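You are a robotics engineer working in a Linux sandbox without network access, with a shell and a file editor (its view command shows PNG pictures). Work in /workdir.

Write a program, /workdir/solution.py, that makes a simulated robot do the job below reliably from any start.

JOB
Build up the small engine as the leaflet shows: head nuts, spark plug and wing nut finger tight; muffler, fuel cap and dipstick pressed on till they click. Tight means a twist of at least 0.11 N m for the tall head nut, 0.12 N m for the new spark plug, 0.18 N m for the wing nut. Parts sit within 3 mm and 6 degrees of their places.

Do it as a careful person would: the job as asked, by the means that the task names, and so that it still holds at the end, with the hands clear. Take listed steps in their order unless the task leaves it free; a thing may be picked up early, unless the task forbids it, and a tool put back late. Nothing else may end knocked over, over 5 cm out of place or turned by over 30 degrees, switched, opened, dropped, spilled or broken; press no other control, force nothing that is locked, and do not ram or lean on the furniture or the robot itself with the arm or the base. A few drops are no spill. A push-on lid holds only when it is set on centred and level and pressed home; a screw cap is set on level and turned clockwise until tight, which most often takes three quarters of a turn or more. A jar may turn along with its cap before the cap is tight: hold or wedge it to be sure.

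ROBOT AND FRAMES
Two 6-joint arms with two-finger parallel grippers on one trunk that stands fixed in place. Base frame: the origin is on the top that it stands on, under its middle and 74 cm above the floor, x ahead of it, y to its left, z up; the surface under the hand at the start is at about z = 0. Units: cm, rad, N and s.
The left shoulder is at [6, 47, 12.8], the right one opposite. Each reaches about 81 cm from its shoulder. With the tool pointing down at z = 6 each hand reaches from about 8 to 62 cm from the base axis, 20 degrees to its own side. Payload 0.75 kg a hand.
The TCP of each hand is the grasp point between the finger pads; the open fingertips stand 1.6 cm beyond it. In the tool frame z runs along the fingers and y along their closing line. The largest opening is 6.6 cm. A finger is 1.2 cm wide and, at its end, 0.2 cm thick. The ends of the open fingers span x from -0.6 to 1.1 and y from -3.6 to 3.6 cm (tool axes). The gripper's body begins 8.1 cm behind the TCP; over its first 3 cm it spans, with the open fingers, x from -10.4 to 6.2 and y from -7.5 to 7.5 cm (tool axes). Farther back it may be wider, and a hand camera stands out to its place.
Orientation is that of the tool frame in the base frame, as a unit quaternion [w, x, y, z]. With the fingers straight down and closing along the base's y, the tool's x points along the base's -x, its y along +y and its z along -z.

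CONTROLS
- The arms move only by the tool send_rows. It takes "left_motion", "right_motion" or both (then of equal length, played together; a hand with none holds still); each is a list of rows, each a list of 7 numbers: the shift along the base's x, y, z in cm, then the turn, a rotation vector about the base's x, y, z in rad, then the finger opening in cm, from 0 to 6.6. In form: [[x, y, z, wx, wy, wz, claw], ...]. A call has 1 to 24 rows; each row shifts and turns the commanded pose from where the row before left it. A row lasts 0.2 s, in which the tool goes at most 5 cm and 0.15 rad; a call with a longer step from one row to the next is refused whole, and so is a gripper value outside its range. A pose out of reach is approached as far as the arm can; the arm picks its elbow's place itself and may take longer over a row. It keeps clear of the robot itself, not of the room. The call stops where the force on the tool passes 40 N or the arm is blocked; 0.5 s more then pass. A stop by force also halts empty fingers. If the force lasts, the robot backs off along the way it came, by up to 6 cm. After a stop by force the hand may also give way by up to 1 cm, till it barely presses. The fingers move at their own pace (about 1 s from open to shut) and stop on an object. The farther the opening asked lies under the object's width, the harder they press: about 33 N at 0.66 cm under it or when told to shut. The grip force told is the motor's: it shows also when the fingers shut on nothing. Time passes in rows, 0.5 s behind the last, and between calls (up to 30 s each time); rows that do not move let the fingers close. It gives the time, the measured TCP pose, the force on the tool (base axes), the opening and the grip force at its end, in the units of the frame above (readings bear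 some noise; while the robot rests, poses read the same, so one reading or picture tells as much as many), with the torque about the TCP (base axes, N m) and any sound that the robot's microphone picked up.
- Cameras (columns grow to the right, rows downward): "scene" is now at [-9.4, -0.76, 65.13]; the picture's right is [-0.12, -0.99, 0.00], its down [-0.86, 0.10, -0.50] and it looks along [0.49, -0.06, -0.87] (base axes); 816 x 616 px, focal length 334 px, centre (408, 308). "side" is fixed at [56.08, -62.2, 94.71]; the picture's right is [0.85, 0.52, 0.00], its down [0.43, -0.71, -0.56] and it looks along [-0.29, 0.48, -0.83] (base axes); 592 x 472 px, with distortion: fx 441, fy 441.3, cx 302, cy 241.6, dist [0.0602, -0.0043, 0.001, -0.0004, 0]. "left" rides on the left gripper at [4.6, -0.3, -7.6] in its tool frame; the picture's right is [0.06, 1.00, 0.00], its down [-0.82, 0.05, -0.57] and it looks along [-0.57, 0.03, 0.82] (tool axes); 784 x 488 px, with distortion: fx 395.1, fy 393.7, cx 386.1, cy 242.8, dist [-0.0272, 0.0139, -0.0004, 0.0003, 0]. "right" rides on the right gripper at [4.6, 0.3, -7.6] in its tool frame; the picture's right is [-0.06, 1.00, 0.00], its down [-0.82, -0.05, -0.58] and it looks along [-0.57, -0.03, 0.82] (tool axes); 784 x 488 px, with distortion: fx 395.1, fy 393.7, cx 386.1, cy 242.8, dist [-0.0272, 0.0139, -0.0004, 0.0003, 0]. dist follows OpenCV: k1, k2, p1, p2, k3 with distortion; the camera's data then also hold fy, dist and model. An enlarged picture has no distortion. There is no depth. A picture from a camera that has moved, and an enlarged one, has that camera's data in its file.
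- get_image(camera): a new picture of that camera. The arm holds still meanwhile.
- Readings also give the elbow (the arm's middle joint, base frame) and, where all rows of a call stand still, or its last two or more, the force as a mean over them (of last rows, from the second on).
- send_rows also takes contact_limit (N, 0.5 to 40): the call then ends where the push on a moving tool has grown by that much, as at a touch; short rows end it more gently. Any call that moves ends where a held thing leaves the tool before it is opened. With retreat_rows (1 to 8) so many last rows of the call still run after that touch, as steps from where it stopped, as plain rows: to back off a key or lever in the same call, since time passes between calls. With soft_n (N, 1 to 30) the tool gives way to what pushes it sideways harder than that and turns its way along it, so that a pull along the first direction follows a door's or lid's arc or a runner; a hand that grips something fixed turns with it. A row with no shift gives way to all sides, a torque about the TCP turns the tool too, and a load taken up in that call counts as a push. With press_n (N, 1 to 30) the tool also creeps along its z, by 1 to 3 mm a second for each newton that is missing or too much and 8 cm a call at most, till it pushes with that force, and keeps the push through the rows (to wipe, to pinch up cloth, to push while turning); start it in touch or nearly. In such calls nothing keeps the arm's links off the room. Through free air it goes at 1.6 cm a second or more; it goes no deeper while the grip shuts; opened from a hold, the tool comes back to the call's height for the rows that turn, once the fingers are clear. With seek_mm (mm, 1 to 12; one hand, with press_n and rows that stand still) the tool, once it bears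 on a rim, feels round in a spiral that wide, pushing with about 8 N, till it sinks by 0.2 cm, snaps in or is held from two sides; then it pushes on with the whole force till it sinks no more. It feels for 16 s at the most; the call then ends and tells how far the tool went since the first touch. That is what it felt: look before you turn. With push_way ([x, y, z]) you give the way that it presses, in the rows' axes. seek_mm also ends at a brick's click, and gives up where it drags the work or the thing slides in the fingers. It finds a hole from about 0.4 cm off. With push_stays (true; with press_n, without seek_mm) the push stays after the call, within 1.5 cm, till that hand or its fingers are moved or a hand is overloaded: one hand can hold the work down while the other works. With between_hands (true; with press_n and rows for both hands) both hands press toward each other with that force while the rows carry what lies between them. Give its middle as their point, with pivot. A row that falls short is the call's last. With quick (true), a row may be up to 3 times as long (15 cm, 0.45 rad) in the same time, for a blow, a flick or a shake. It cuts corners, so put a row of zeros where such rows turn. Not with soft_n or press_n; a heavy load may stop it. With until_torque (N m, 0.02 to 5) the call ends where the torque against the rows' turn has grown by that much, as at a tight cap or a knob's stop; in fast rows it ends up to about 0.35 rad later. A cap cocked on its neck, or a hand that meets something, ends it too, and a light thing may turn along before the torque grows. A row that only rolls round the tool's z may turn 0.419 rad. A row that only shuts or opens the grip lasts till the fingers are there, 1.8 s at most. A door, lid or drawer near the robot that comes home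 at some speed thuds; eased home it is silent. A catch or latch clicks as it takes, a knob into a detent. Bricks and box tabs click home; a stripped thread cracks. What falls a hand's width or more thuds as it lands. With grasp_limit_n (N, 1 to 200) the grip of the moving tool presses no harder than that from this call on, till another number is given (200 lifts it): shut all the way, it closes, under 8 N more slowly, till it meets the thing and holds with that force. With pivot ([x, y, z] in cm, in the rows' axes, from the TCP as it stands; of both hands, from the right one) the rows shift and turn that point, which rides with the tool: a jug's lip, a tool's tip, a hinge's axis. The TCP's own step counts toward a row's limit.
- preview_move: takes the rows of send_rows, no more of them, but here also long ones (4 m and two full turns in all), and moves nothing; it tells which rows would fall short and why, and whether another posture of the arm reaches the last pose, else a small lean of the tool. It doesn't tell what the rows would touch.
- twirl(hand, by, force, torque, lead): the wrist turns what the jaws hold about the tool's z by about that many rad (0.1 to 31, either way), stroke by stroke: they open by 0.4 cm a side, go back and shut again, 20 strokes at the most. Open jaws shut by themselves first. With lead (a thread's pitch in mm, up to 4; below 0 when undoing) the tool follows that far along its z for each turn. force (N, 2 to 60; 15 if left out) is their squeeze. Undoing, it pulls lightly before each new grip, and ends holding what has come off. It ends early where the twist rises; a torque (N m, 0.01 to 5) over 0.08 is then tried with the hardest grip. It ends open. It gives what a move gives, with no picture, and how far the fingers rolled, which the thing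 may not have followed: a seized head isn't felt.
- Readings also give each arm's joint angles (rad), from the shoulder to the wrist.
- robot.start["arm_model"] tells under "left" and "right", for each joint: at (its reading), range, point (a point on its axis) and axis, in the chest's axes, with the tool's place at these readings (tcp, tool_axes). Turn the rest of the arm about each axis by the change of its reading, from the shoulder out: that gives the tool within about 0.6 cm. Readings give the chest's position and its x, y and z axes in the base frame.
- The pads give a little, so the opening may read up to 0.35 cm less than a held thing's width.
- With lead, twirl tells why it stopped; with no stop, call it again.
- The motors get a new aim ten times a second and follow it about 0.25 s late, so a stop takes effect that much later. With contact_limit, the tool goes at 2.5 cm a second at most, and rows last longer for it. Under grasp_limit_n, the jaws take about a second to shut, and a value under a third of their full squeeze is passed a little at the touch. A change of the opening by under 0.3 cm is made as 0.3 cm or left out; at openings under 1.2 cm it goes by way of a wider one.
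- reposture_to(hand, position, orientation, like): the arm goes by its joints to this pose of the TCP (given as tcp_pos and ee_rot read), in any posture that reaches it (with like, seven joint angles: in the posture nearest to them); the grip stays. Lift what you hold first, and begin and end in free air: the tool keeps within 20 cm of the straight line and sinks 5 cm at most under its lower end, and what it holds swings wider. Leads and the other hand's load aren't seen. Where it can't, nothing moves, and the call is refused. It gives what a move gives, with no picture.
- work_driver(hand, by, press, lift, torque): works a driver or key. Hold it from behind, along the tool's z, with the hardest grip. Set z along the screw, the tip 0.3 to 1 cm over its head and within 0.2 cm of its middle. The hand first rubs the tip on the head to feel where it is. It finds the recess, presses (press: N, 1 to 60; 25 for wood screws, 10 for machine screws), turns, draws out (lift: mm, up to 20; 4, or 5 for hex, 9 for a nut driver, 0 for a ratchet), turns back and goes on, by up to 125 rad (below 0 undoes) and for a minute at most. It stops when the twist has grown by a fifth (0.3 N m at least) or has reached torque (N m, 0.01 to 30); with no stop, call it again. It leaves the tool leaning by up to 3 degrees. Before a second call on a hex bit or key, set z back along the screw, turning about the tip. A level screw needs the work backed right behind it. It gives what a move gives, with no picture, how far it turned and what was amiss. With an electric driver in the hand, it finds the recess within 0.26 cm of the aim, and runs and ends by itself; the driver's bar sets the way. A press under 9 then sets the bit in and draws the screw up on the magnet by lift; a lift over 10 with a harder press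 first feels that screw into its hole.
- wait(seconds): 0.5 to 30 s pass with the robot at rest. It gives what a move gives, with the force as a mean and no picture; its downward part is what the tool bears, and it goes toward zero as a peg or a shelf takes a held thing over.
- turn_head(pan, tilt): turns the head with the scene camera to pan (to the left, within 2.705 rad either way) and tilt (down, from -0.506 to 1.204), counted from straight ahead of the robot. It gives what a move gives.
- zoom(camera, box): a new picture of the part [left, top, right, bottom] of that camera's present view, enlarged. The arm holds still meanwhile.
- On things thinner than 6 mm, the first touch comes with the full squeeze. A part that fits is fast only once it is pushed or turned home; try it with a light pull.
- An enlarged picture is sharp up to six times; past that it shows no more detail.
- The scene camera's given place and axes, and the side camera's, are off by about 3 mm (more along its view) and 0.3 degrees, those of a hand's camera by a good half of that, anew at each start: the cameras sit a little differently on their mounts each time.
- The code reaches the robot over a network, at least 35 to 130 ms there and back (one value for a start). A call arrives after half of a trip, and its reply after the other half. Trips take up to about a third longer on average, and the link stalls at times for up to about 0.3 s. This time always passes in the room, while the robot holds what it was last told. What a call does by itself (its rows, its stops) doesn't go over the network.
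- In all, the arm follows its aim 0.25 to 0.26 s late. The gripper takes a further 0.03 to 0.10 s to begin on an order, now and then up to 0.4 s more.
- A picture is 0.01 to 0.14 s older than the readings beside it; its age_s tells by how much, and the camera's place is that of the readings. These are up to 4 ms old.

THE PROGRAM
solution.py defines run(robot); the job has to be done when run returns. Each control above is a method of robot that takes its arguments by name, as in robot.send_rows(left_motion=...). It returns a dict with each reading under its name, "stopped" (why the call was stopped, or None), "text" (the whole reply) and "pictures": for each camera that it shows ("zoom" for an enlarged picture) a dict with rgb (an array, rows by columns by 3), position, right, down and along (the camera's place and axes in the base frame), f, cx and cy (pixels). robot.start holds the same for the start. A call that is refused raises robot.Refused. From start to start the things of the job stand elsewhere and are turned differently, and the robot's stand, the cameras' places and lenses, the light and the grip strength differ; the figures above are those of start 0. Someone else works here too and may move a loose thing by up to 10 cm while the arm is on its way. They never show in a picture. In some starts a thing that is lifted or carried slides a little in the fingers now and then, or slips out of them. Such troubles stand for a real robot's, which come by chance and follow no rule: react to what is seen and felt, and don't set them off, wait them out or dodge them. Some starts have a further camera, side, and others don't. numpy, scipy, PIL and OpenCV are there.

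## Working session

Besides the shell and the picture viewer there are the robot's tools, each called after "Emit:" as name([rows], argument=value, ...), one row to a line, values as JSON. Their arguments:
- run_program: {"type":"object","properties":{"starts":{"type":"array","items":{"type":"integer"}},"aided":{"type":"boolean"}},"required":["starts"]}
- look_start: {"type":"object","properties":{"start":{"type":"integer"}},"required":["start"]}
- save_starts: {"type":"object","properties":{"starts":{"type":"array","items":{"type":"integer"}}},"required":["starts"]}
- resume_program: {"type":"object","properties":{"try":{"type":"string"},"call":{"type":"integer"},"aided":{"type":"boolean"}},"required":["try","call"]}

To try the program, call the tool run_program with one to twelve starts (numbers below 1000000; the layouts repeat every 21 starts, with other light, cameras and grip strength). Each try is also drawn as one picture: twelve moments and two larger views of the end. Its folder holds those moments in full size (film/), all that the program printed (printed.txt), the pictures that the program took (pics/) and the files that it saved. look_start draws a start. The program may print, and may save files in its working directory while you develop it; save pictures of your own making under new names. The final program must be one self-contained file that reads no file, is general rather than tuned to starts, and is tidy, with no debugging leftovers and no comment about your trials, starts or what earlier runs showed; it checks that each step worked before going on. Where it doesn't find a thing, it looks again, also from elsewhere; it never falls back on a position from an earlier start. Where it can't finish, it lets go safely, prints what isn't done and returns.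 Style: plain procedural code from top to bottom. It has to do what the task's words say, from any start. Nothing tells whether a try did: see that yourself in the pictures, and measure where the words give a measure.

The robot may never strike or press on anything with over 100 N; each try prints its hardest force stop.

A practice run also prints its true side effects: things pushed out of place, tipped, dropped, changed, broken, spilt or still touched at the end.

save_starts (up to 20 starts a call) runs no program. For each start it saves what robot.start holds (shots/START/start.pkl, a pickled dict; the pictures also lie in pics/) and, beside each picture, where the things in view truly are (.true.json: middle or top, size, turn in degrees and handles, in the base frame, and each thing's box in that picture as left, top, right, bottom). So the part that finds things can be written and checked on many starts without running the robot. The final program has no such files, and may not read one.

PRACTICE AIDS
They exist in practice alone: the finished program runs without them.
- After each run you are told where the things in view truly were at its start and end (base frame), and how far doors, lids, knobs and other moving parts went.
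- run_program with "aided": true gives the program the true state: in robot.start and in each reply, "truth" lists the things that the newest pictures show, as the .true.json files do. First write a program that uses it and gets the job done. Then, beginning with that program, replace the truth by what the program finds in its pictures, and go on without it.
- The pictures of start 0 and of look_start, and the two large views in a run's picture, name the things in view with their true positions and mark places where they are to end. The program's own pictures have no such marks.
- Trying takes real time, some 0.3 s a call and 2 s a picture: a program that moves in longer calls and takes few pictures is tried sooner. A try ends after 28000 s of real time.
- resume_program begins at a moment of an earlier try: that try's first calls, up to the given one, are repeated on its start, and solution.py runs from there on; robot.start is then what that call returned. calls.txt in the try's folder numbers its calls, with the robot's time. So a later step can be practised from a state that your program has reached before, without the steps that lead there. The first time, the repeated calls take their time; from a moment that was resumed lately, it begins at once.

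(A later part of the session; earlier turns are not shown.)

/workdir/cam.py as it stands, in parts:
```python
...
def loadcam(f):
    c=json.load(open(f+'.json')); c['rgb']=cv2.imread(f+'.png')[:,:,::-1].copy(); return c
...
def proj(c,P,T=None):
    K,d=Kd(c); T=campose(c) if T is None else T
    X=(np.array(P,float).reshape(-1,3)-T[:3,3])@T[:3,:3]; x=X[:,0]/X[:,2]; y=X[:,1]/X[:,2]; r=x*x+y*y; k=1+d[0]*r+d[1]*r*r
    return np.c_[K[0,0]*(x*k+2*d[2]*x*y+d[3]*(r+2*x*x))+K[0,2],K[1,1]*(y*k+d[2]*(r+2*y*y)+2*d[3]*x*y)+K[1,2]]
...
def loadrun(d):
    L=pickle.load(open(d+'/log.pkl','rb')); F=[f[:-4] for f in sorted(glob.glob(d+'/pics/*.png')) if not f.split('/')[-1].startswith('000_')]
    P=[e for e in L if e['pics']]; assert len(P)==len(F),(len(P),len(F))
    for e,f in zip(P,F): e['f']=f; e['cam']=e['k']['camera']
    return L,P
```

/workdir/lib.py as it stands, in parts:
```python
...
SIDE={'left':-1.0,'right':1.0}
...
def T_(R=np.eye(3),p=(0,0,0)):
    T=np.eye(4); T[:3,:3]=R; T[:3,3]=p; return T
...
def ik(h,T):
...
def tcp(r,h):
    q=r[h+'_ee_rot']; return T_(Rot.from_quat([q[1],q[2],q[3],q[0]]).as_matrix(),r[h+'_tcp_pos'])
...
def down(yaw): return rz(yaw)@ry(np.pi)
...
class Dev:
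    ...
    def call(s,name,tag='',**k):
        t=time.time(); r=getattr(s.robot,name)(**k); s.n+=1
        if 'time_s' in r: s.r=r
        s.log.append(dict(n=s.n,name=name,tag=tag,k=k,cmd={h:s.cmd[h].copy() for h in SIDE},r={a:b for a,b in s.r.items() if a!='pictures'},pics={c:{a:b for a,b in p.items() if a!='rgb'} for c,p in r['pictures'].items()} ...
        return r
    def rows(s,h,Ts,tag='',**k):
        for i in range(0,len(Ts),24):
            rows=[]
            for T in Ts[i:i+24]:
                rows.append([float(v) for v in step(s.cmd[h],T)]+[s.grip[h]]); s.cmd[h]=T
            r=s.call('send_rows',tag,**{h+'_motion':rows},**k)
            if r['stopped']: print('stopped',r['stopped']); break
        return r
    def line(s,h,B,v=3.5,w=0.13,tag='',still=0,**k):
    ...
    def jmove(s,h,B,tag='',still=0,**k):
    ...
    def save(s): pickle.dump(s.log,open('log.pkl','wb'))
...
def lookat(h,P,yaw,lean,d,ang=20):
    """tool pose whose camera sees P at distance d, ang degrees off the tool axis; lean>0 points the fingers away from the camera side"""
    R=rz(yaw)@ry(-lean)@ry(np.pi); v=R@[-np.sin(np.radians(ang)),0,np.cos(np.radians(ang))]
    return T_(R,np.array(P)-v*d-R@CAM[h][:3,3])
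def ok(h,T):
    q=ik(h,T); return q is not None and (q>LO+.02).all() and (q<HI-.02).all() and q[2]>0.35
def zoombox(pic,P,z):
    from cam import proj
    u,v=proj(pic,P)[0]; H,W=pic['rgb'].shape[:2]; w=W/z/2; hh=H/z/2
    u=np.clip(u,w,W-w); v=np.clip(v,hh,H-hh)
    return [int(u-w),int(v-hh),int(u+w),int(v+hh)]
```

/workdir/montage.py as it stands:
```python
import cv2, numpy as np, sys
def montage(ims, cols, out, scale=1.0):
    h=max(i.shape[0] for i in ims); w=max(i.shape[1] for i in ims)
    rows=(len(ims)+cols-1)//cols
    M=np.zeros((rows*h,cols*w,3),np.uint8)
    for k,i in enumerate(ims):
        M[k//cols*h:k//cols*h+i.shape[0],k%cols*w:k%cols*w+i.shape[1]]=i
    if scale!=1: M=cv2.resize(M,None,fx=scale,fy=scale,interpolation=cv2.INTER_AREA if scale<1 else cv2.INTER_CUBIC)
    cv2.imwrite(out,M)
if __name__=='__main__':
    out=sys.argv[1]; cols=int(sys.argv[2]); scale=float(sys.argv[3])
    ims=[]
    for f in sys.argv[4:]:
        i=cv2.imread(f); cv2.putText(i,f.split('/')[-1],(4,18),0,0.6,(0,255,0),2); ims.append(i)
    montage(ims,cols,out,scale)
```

```bash
cd /workdir; python3 - <<'E'
s=open('lib.py').read()
s=s.replace("            if r['stopped']: print('stopped',r['stopped']); break\n","""            short=[v for a,v in r.items() if 'out of reach' in a]
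            if r['stopped'] or short: print('stopped',s.n,r['stopped'],short); s.cmd[h]=tcp(r,h); break
""")
open('lib.py','w').write(s)
E
python3 -c "
from cam import *
for s in (3,):
    d=json.load(open(f'shots/{s}/pics/000_scene.true.json'))
    print([(t['name'],t['centre'],t['yaw']) for t in [v for v in d.values() if isinstance(v,list)][0]])
d=json.load(open(f'shots/15/pics/000_scene.true.json'))
print([(t['name'],t['centre'],t['yaw']) for t in [v for v in d.values() if isinstance(v,list)][0]])
"
```

```text
[('intake valve', [52.4, 6.8, 0.7], -120.0), ('exhaust valve', [33.1, -19.0, 0.7], 127.0), ('dowel sleeve', [31.3, 18.8, 0.7], 170.0), ('dowel sleeve', [51.7, 22.7, 0.7], 131.0), ('copper head gasket', [41.5, 28.5, 1.3], -90.0), ('cylinder head', [6.6, 23.9, 1.5], 149.0), ('air cleaner pan', [29.2, -35.7, 0.7], 39.0), ('pleated element', [52.8, -1.5, 1.8], -18.0), ('air cleaner lid', [19.0, -16.2, 0.6], 50.0), ('tank strainer', [29.6, 28.8, 1.6], -78.0), ('tall head nut', [9.9, -3.3, 0.9], 56.0), ('tall head nut', [42.6, -5.3, 0.9], 39.0), ('tall head nut', [11.1, 2.9, 0.9], -56.0), ('tall head nut', [16.3, -39.1, 0.9], -174.0), ('new spark plug', [46.4, -30.9, 6.4], -86.0), ('wing nut', [18.3, -32.9, 0.8], 20.0)]
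[('intake valve', [29.5, -28.2, 0.7], -82.0), ('exhaust valve', [34.3, -20.9, 0.7], -7.0), ('dowel sleeve', [42.1, 20.8, 0.7], -22.0), ('dowel sleeve', [19.4, 9.4, 0.7], 46.0), ('copper head gasket', [51.2, 21.5, 1.3], -118.0), ('cylinder head', [20.6, 28.3, 1.5], 12.0), ('air cleaner pan', [46.6, 6.5, 0.7], -78.0), ('pleated element', [15.8, -12.3, 1.8], 150.0), ('air cleaner lid', [37.8, -50.6, 0.6], 93.0), ('tank strainer', [13.9, 7.2, 1.6], 152.0), ('tall head nut', [49.2, 0.1, 0.9], -25.0), ('tall head nut', [17.3, -5.1, 0.9], -58.0), ('tall head nut', [35.6, -41.1, 0.9], 53.0), ('tall head nut', [10.7, -23.5, 0.9], 85.0), ('new spark plug', [44.7, -31.9, 6.4], -90.0), ('wing nut', [26.5, -22.3, 0.8], -34.0)]
```

```bash
cd /workdir; cat > solution.py <<'E'
import sys; sys.path.insert(0,'/workdir')
from lib import *
def run(robot):
    D=Dev(robot); t0=time.time(); r=np.radians
    park={'left':T_(down(0),[25,40,25]),'right':T_(down(0),[25,-40,25])}
    for h in SIDE: D.jmove(h,park[h])
    J=[('right','nut',[17.3,-5.1,.9],6,[35,110]),('right','element',[15.8,-12.3,1.8],4,[70]),('right','lid',[37.8,-50.6,.6],4,[0]),('right','wing',[26.5,-22.3,.8],6,[10,60]),('right','plug',[44.7,-31.9,6.4],3,[10]),('right','dip',[44.7,-37,8],2.5,[10]),
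           ('left','dowel',[19.4,9.4,.7],6,[-70])]
    for h,n,P,z,yaws in J:
        for yaw,lean in [(yaws[0],-18)]+[(y,l) for y in yaws for l in (15,48)]:
            T=lookat(h,P,r(yaw),r(lean),22 if n not in('plug','dip') else 25)
            U=T.copy(); U[2,3]+=6
            if not ok(h,T) or not ok(h,U): print('skip',h,n,yaw,lean); continue
            if abs(ik(h,T)[3])>1.4 or ik(h,T)[4]<0.25: print('skip2',h,n,yaw,lean); continue
            V=D.cmd[h].copy(); V[2,3]=max(V[2,3],16)
            if ok(h,V) and V[2,3]>D.cmd[h][2,3]: D.jmove(h,V)
            D.jmove(h,U); D.jmove(h,T,still=2)
            p=D.call('get_image',camera=h,tag='v_'+n)['pictures'][h]
            D.call('zoom',camera=h,box=zoombox(p,P,z*0.8),tag='z_'+n)
    for h in SIDE: D.jmove(h,park[h])
    D.jmove('left',lookat('left',[18,-13,30],r(-80),r(68),34),still=2)
    for yaw in (10,100):
        D.jmove('right',T_(down(r(yaw)),[18,-13,26]),still=2)
        for g in (6.6,2,0):
            D.grip['right']=g; D.rows('right',[D.cmd['right']]*6)
            p=D.call('get_image',camera='left',tag='g')['pictures']['left']
            D.call('zoom',camera='left',box=zoombox(p,[18,-13,28],4),tag='gz')
            if yaw==10: D.call('get_image',camera='right',tag='own')
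    D.save(); print(time.time()-t0)
E
python3 -c "
from lib import *
r=np.radians; T=lookat('left',[18,-13,30],r(-80),r(68),34); print(T,ik('left',T))"
```

```text
[[-0.06504975  0.98480775  0.16100379 13.91785851]
 [ 0.36891548  0.17364818 -0.91309785 11.87860599]
 [-0.92718385  0.         -0.37460659 32.60461851]
 [ 0.          0.          0.          1.        ]] [ 1.29919941 -0.61567304  2.20797426  0.24812291  0.37457975 -0.26800739]
```

Emit:
run_program(starts=[15])

```text
start 15: the program ran to its end; ended at 132 s after 129 calls; force stops 0; side effects: none; picture: runs/007_start15/film.png
truly, at the start (base frame, cm): intake valve middle [29.5, -28.2, 0.7], turned -82.0 degrees; exhaust valve middle [34.3, -20.9, 0.7], turned -7.0 degrees; dowel sleeve middle [42.1, 20.8, 0.7], turned -22.0 degrees; dowel sleeve middle [19.4, 9.4, 0.7], turned 46.0 degrees; copper head gasket middle [51.2, 21.5, 1.3], turned -118.0 degrees; cylinder head middle [20.6, 28.3, 1.5], turned 12.0 degrees; air cleaner pan middle [46.6, 6.5, 0.7], turned -78.0 degrees; pleated element middle [15.8, -12.3, 1.8], turned 150.0 degrees; air cleaner lid middle [37.8, -50.6, 0.6], turned 93.0 degrees; tank strainer middle [13.9, 7.2, 1.6], turned 152.0 degrees; tall head nut middle [49.2, 0.1, 0.9], turned -25.0 degrees; tall head nut middle [17.3, -5.1, 0.9], turned -58.0 degrees; tall head nut middle [35.6, -41.1, 0.9], turned 53.0 degrees; tall head nut middle [10.7, -23.5, 0.9], turned 85.0 degrees; new spark plug middle [44.7, -31.9, 6.4], turned -90.0 degrees; wing nut middle [26.5, -22.3, 0.8], turned -34.0 degrees
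truly, at the end (base frame, cm): intake valve middle [29.5, -28.2, 0.7], turned -82.0 degrees; exhaust valve middle [34.3, -20.9, 0.7], turned -7.0 degrees; dowel sleeve middle [42.1, 20.8, 0.7], turned -22.0 degrees; dowel sleeve middle [19.4, 9.4, 0.7], turned 46.0 degrees; copper head gasket middle [51.2, 21.5, 1.3], turned -118.0 degrees; cylinder head middle [20.6, 28.3, 1.5], turned 12.0 degrees; air cleaner pan middle [46.6, 6.5, 0.7], turned -78.0 degrees; pleated element middle [15.8, -12.3, 1.8], turned 150.0 degrees; air cleaner lid middle [37.8, -50.6, 0.6], turned 93.0 degrees; tank strainer middle [13.9, 7.2, 1.6], turned 152.0 degrees; tall head nut middle [49.2, 0.1, 0.9], turned -25.0 degrees; tall head nut middle [17.3, -5.1, 0.9], turned -58.0 degrees; tall head nut middle [35.6, -41.1, 0.9], turned 53.0 degrees; tall head nut middle [10.7, -23.5, 0.9], turned 85.0 degrees; new spark plug middle [44.7, -31.9, 6.4], turned -90.0 degrees; wing nut middle [26.5, -22.3, 0.8], turned -34.0 degrees
skip2 right element 70 48
skip right plug 10 -18
skip right dip 10 -18
skip left dowel -70 48
125.43729615211487
```

```bash
cd /workdir; python3 -c "
from cam import *
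from montage import montage
A=[];G=[]
L,P=loadrun('runs/007_start15')
for e in P:
    c=loadcam(e['f']); i=c['rgb'][:,:,::-1].copy()
    if e['tag'][0]=='z': i=i[:,92:692].copy()
    cv2.putText(i,e['f'].split('/')[-1][:3]+e['tag'],(5,25),0,1,(0,255,0),2)
    if e['tag'][0]=='z': A.append(i)
    if e['tag'] in('gz','own'): G.append((e['tag'],i))
montage(A,6,'v/c1.png',0.55)
montage([cv2.convertScaleAbs(i,alpha=1.6) for t,i in G if t=='gz']+[i for t,i in G if t=='own'],3,'v/c2.png',0.8)
"
```

```text
(no output)
```

View /workdir/v/c1.png

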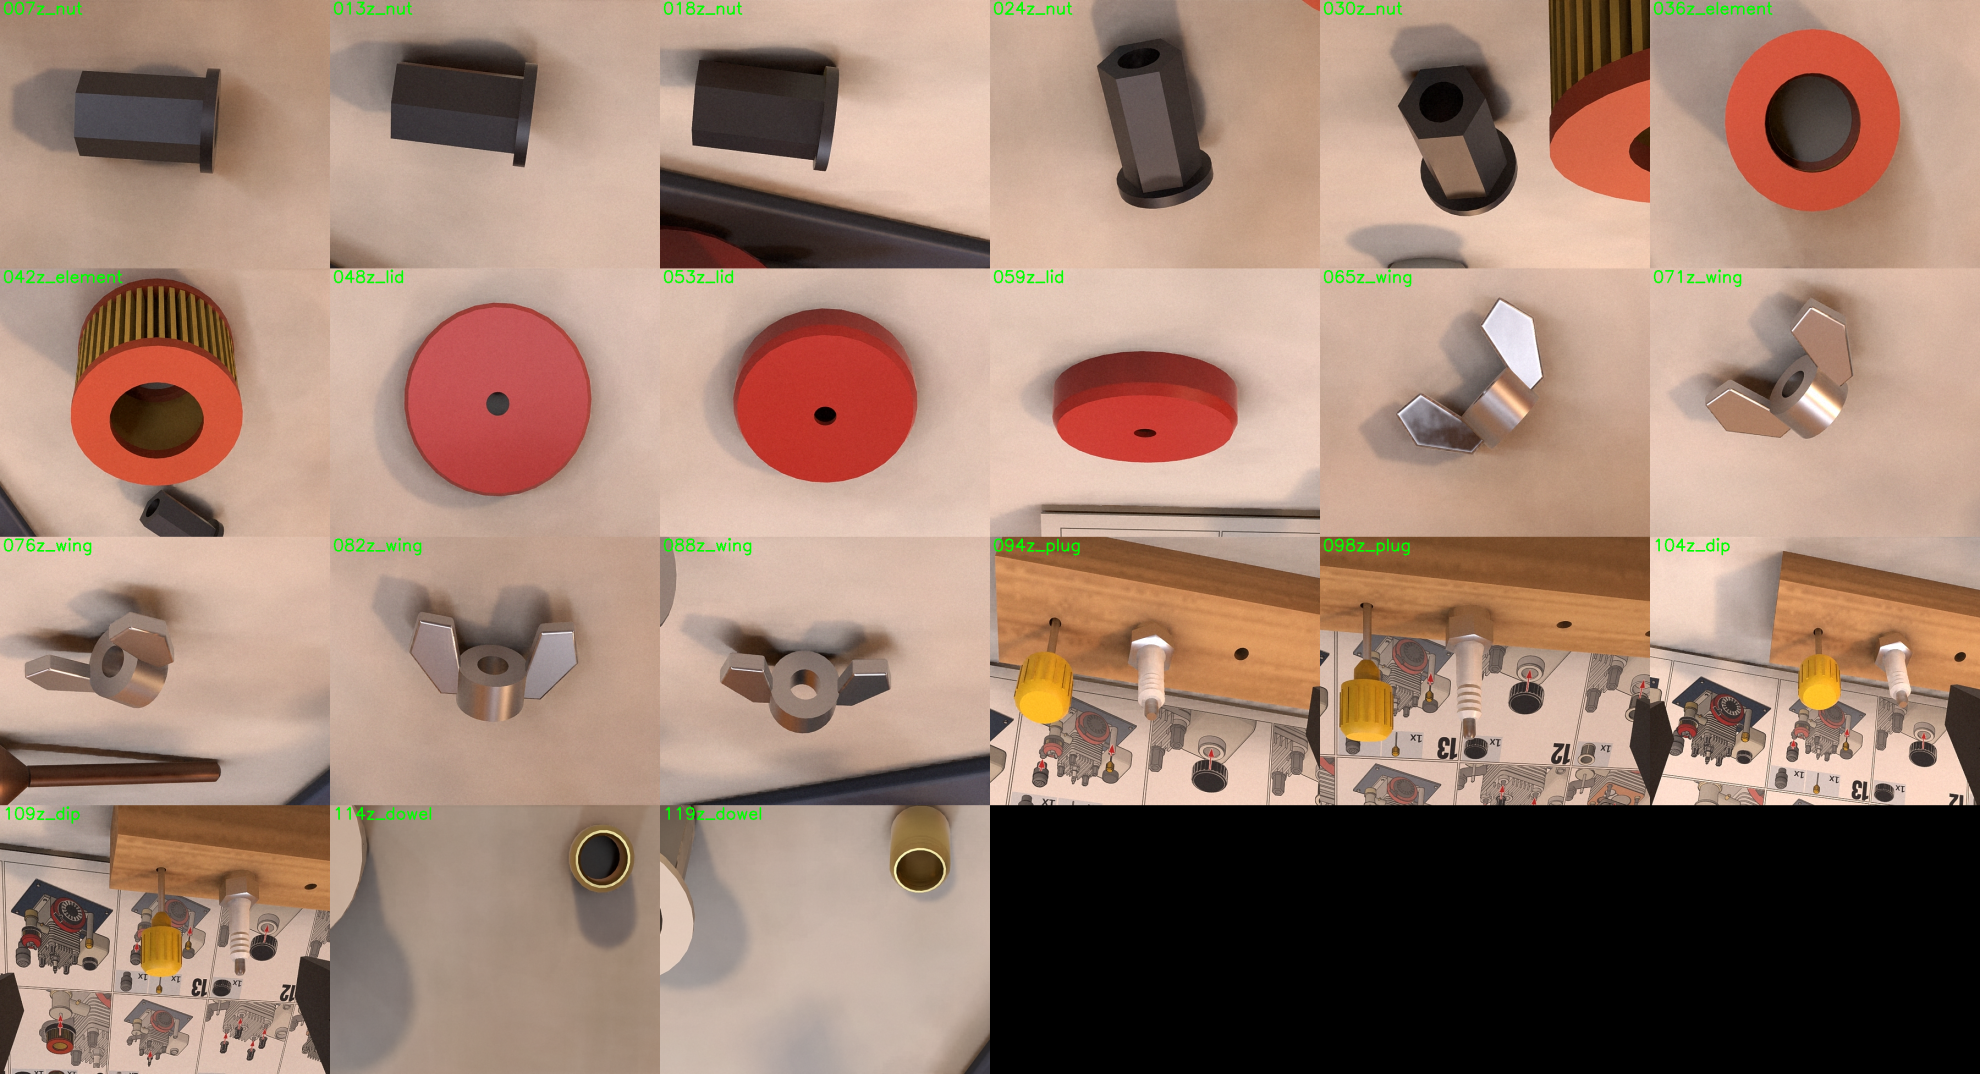

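View /workdir/v/c2.png

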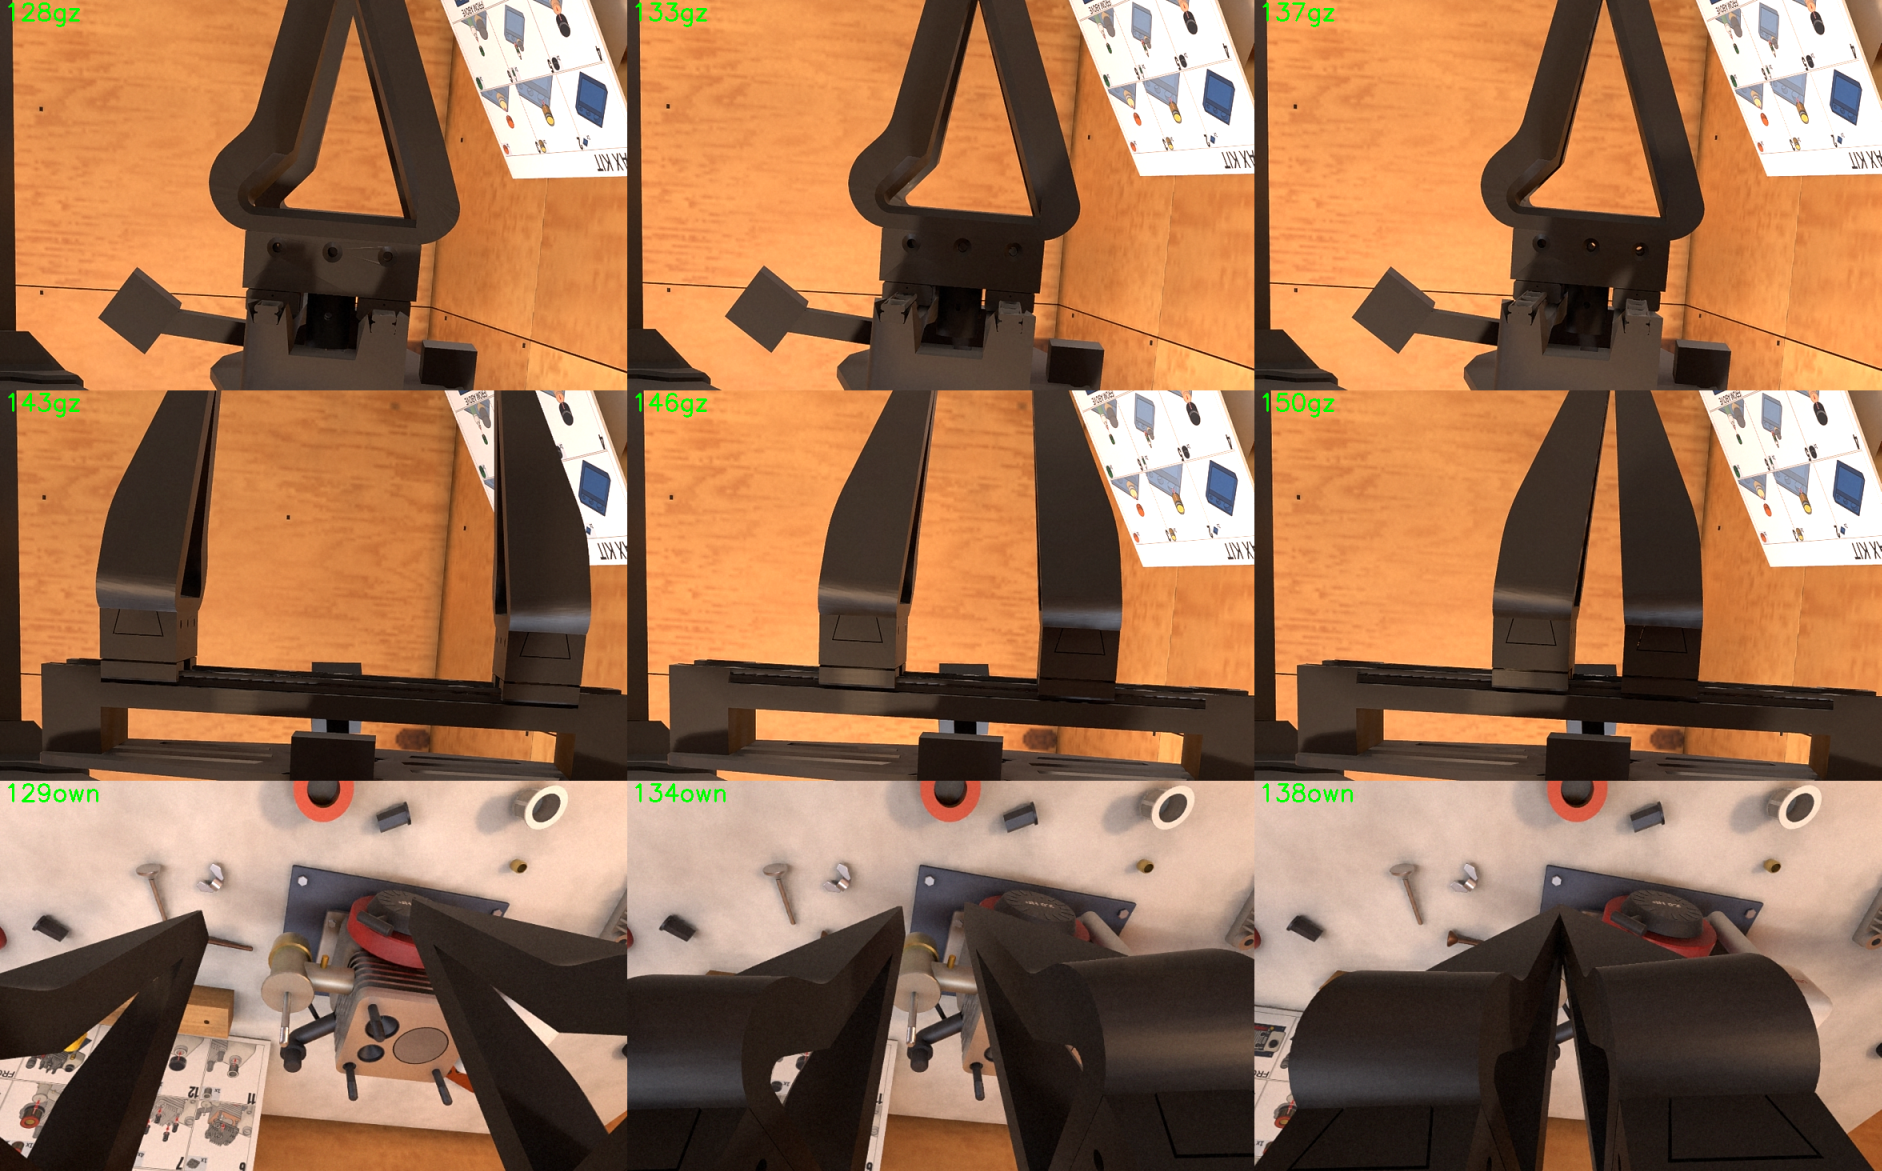

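```bash
cd /workdir
python3 -c "
from cam import *
from montage import montage
L,P=loadrun('runs/007_start15')
A=[]
for e in P:
    if e['tag']=='g':
        c=loadcam(e['f']); T=tcp(e['r'],'right'); i=cv2.resize(cv2.convertScaleAbs(c['rgb'][:330,270:520,::-1],alpha=1.6),None,fx=2.5,fy=2.5,interpolation=cv2.INTER_CUBIC)
        for p in ([0,0,0],[0,0,1.6],[4.6,.3,-7.6],[0,0,-8.1]):
            u=(proj(c,(T@np.r_[p,1])[:3])[0]-[270,0])*2.5; cv2.circle(i,(int(u[0]),int(u[1])),3,(0,255,0),-1)
        A.append(i)
montage([A[2],A[3],A[5]],3,'v/a.png')
"; python3 montage.py v/b.png 2 1 runs/005_start0/pics/{004,006,070,079}_zoom.png
```

```text
(no output)
```

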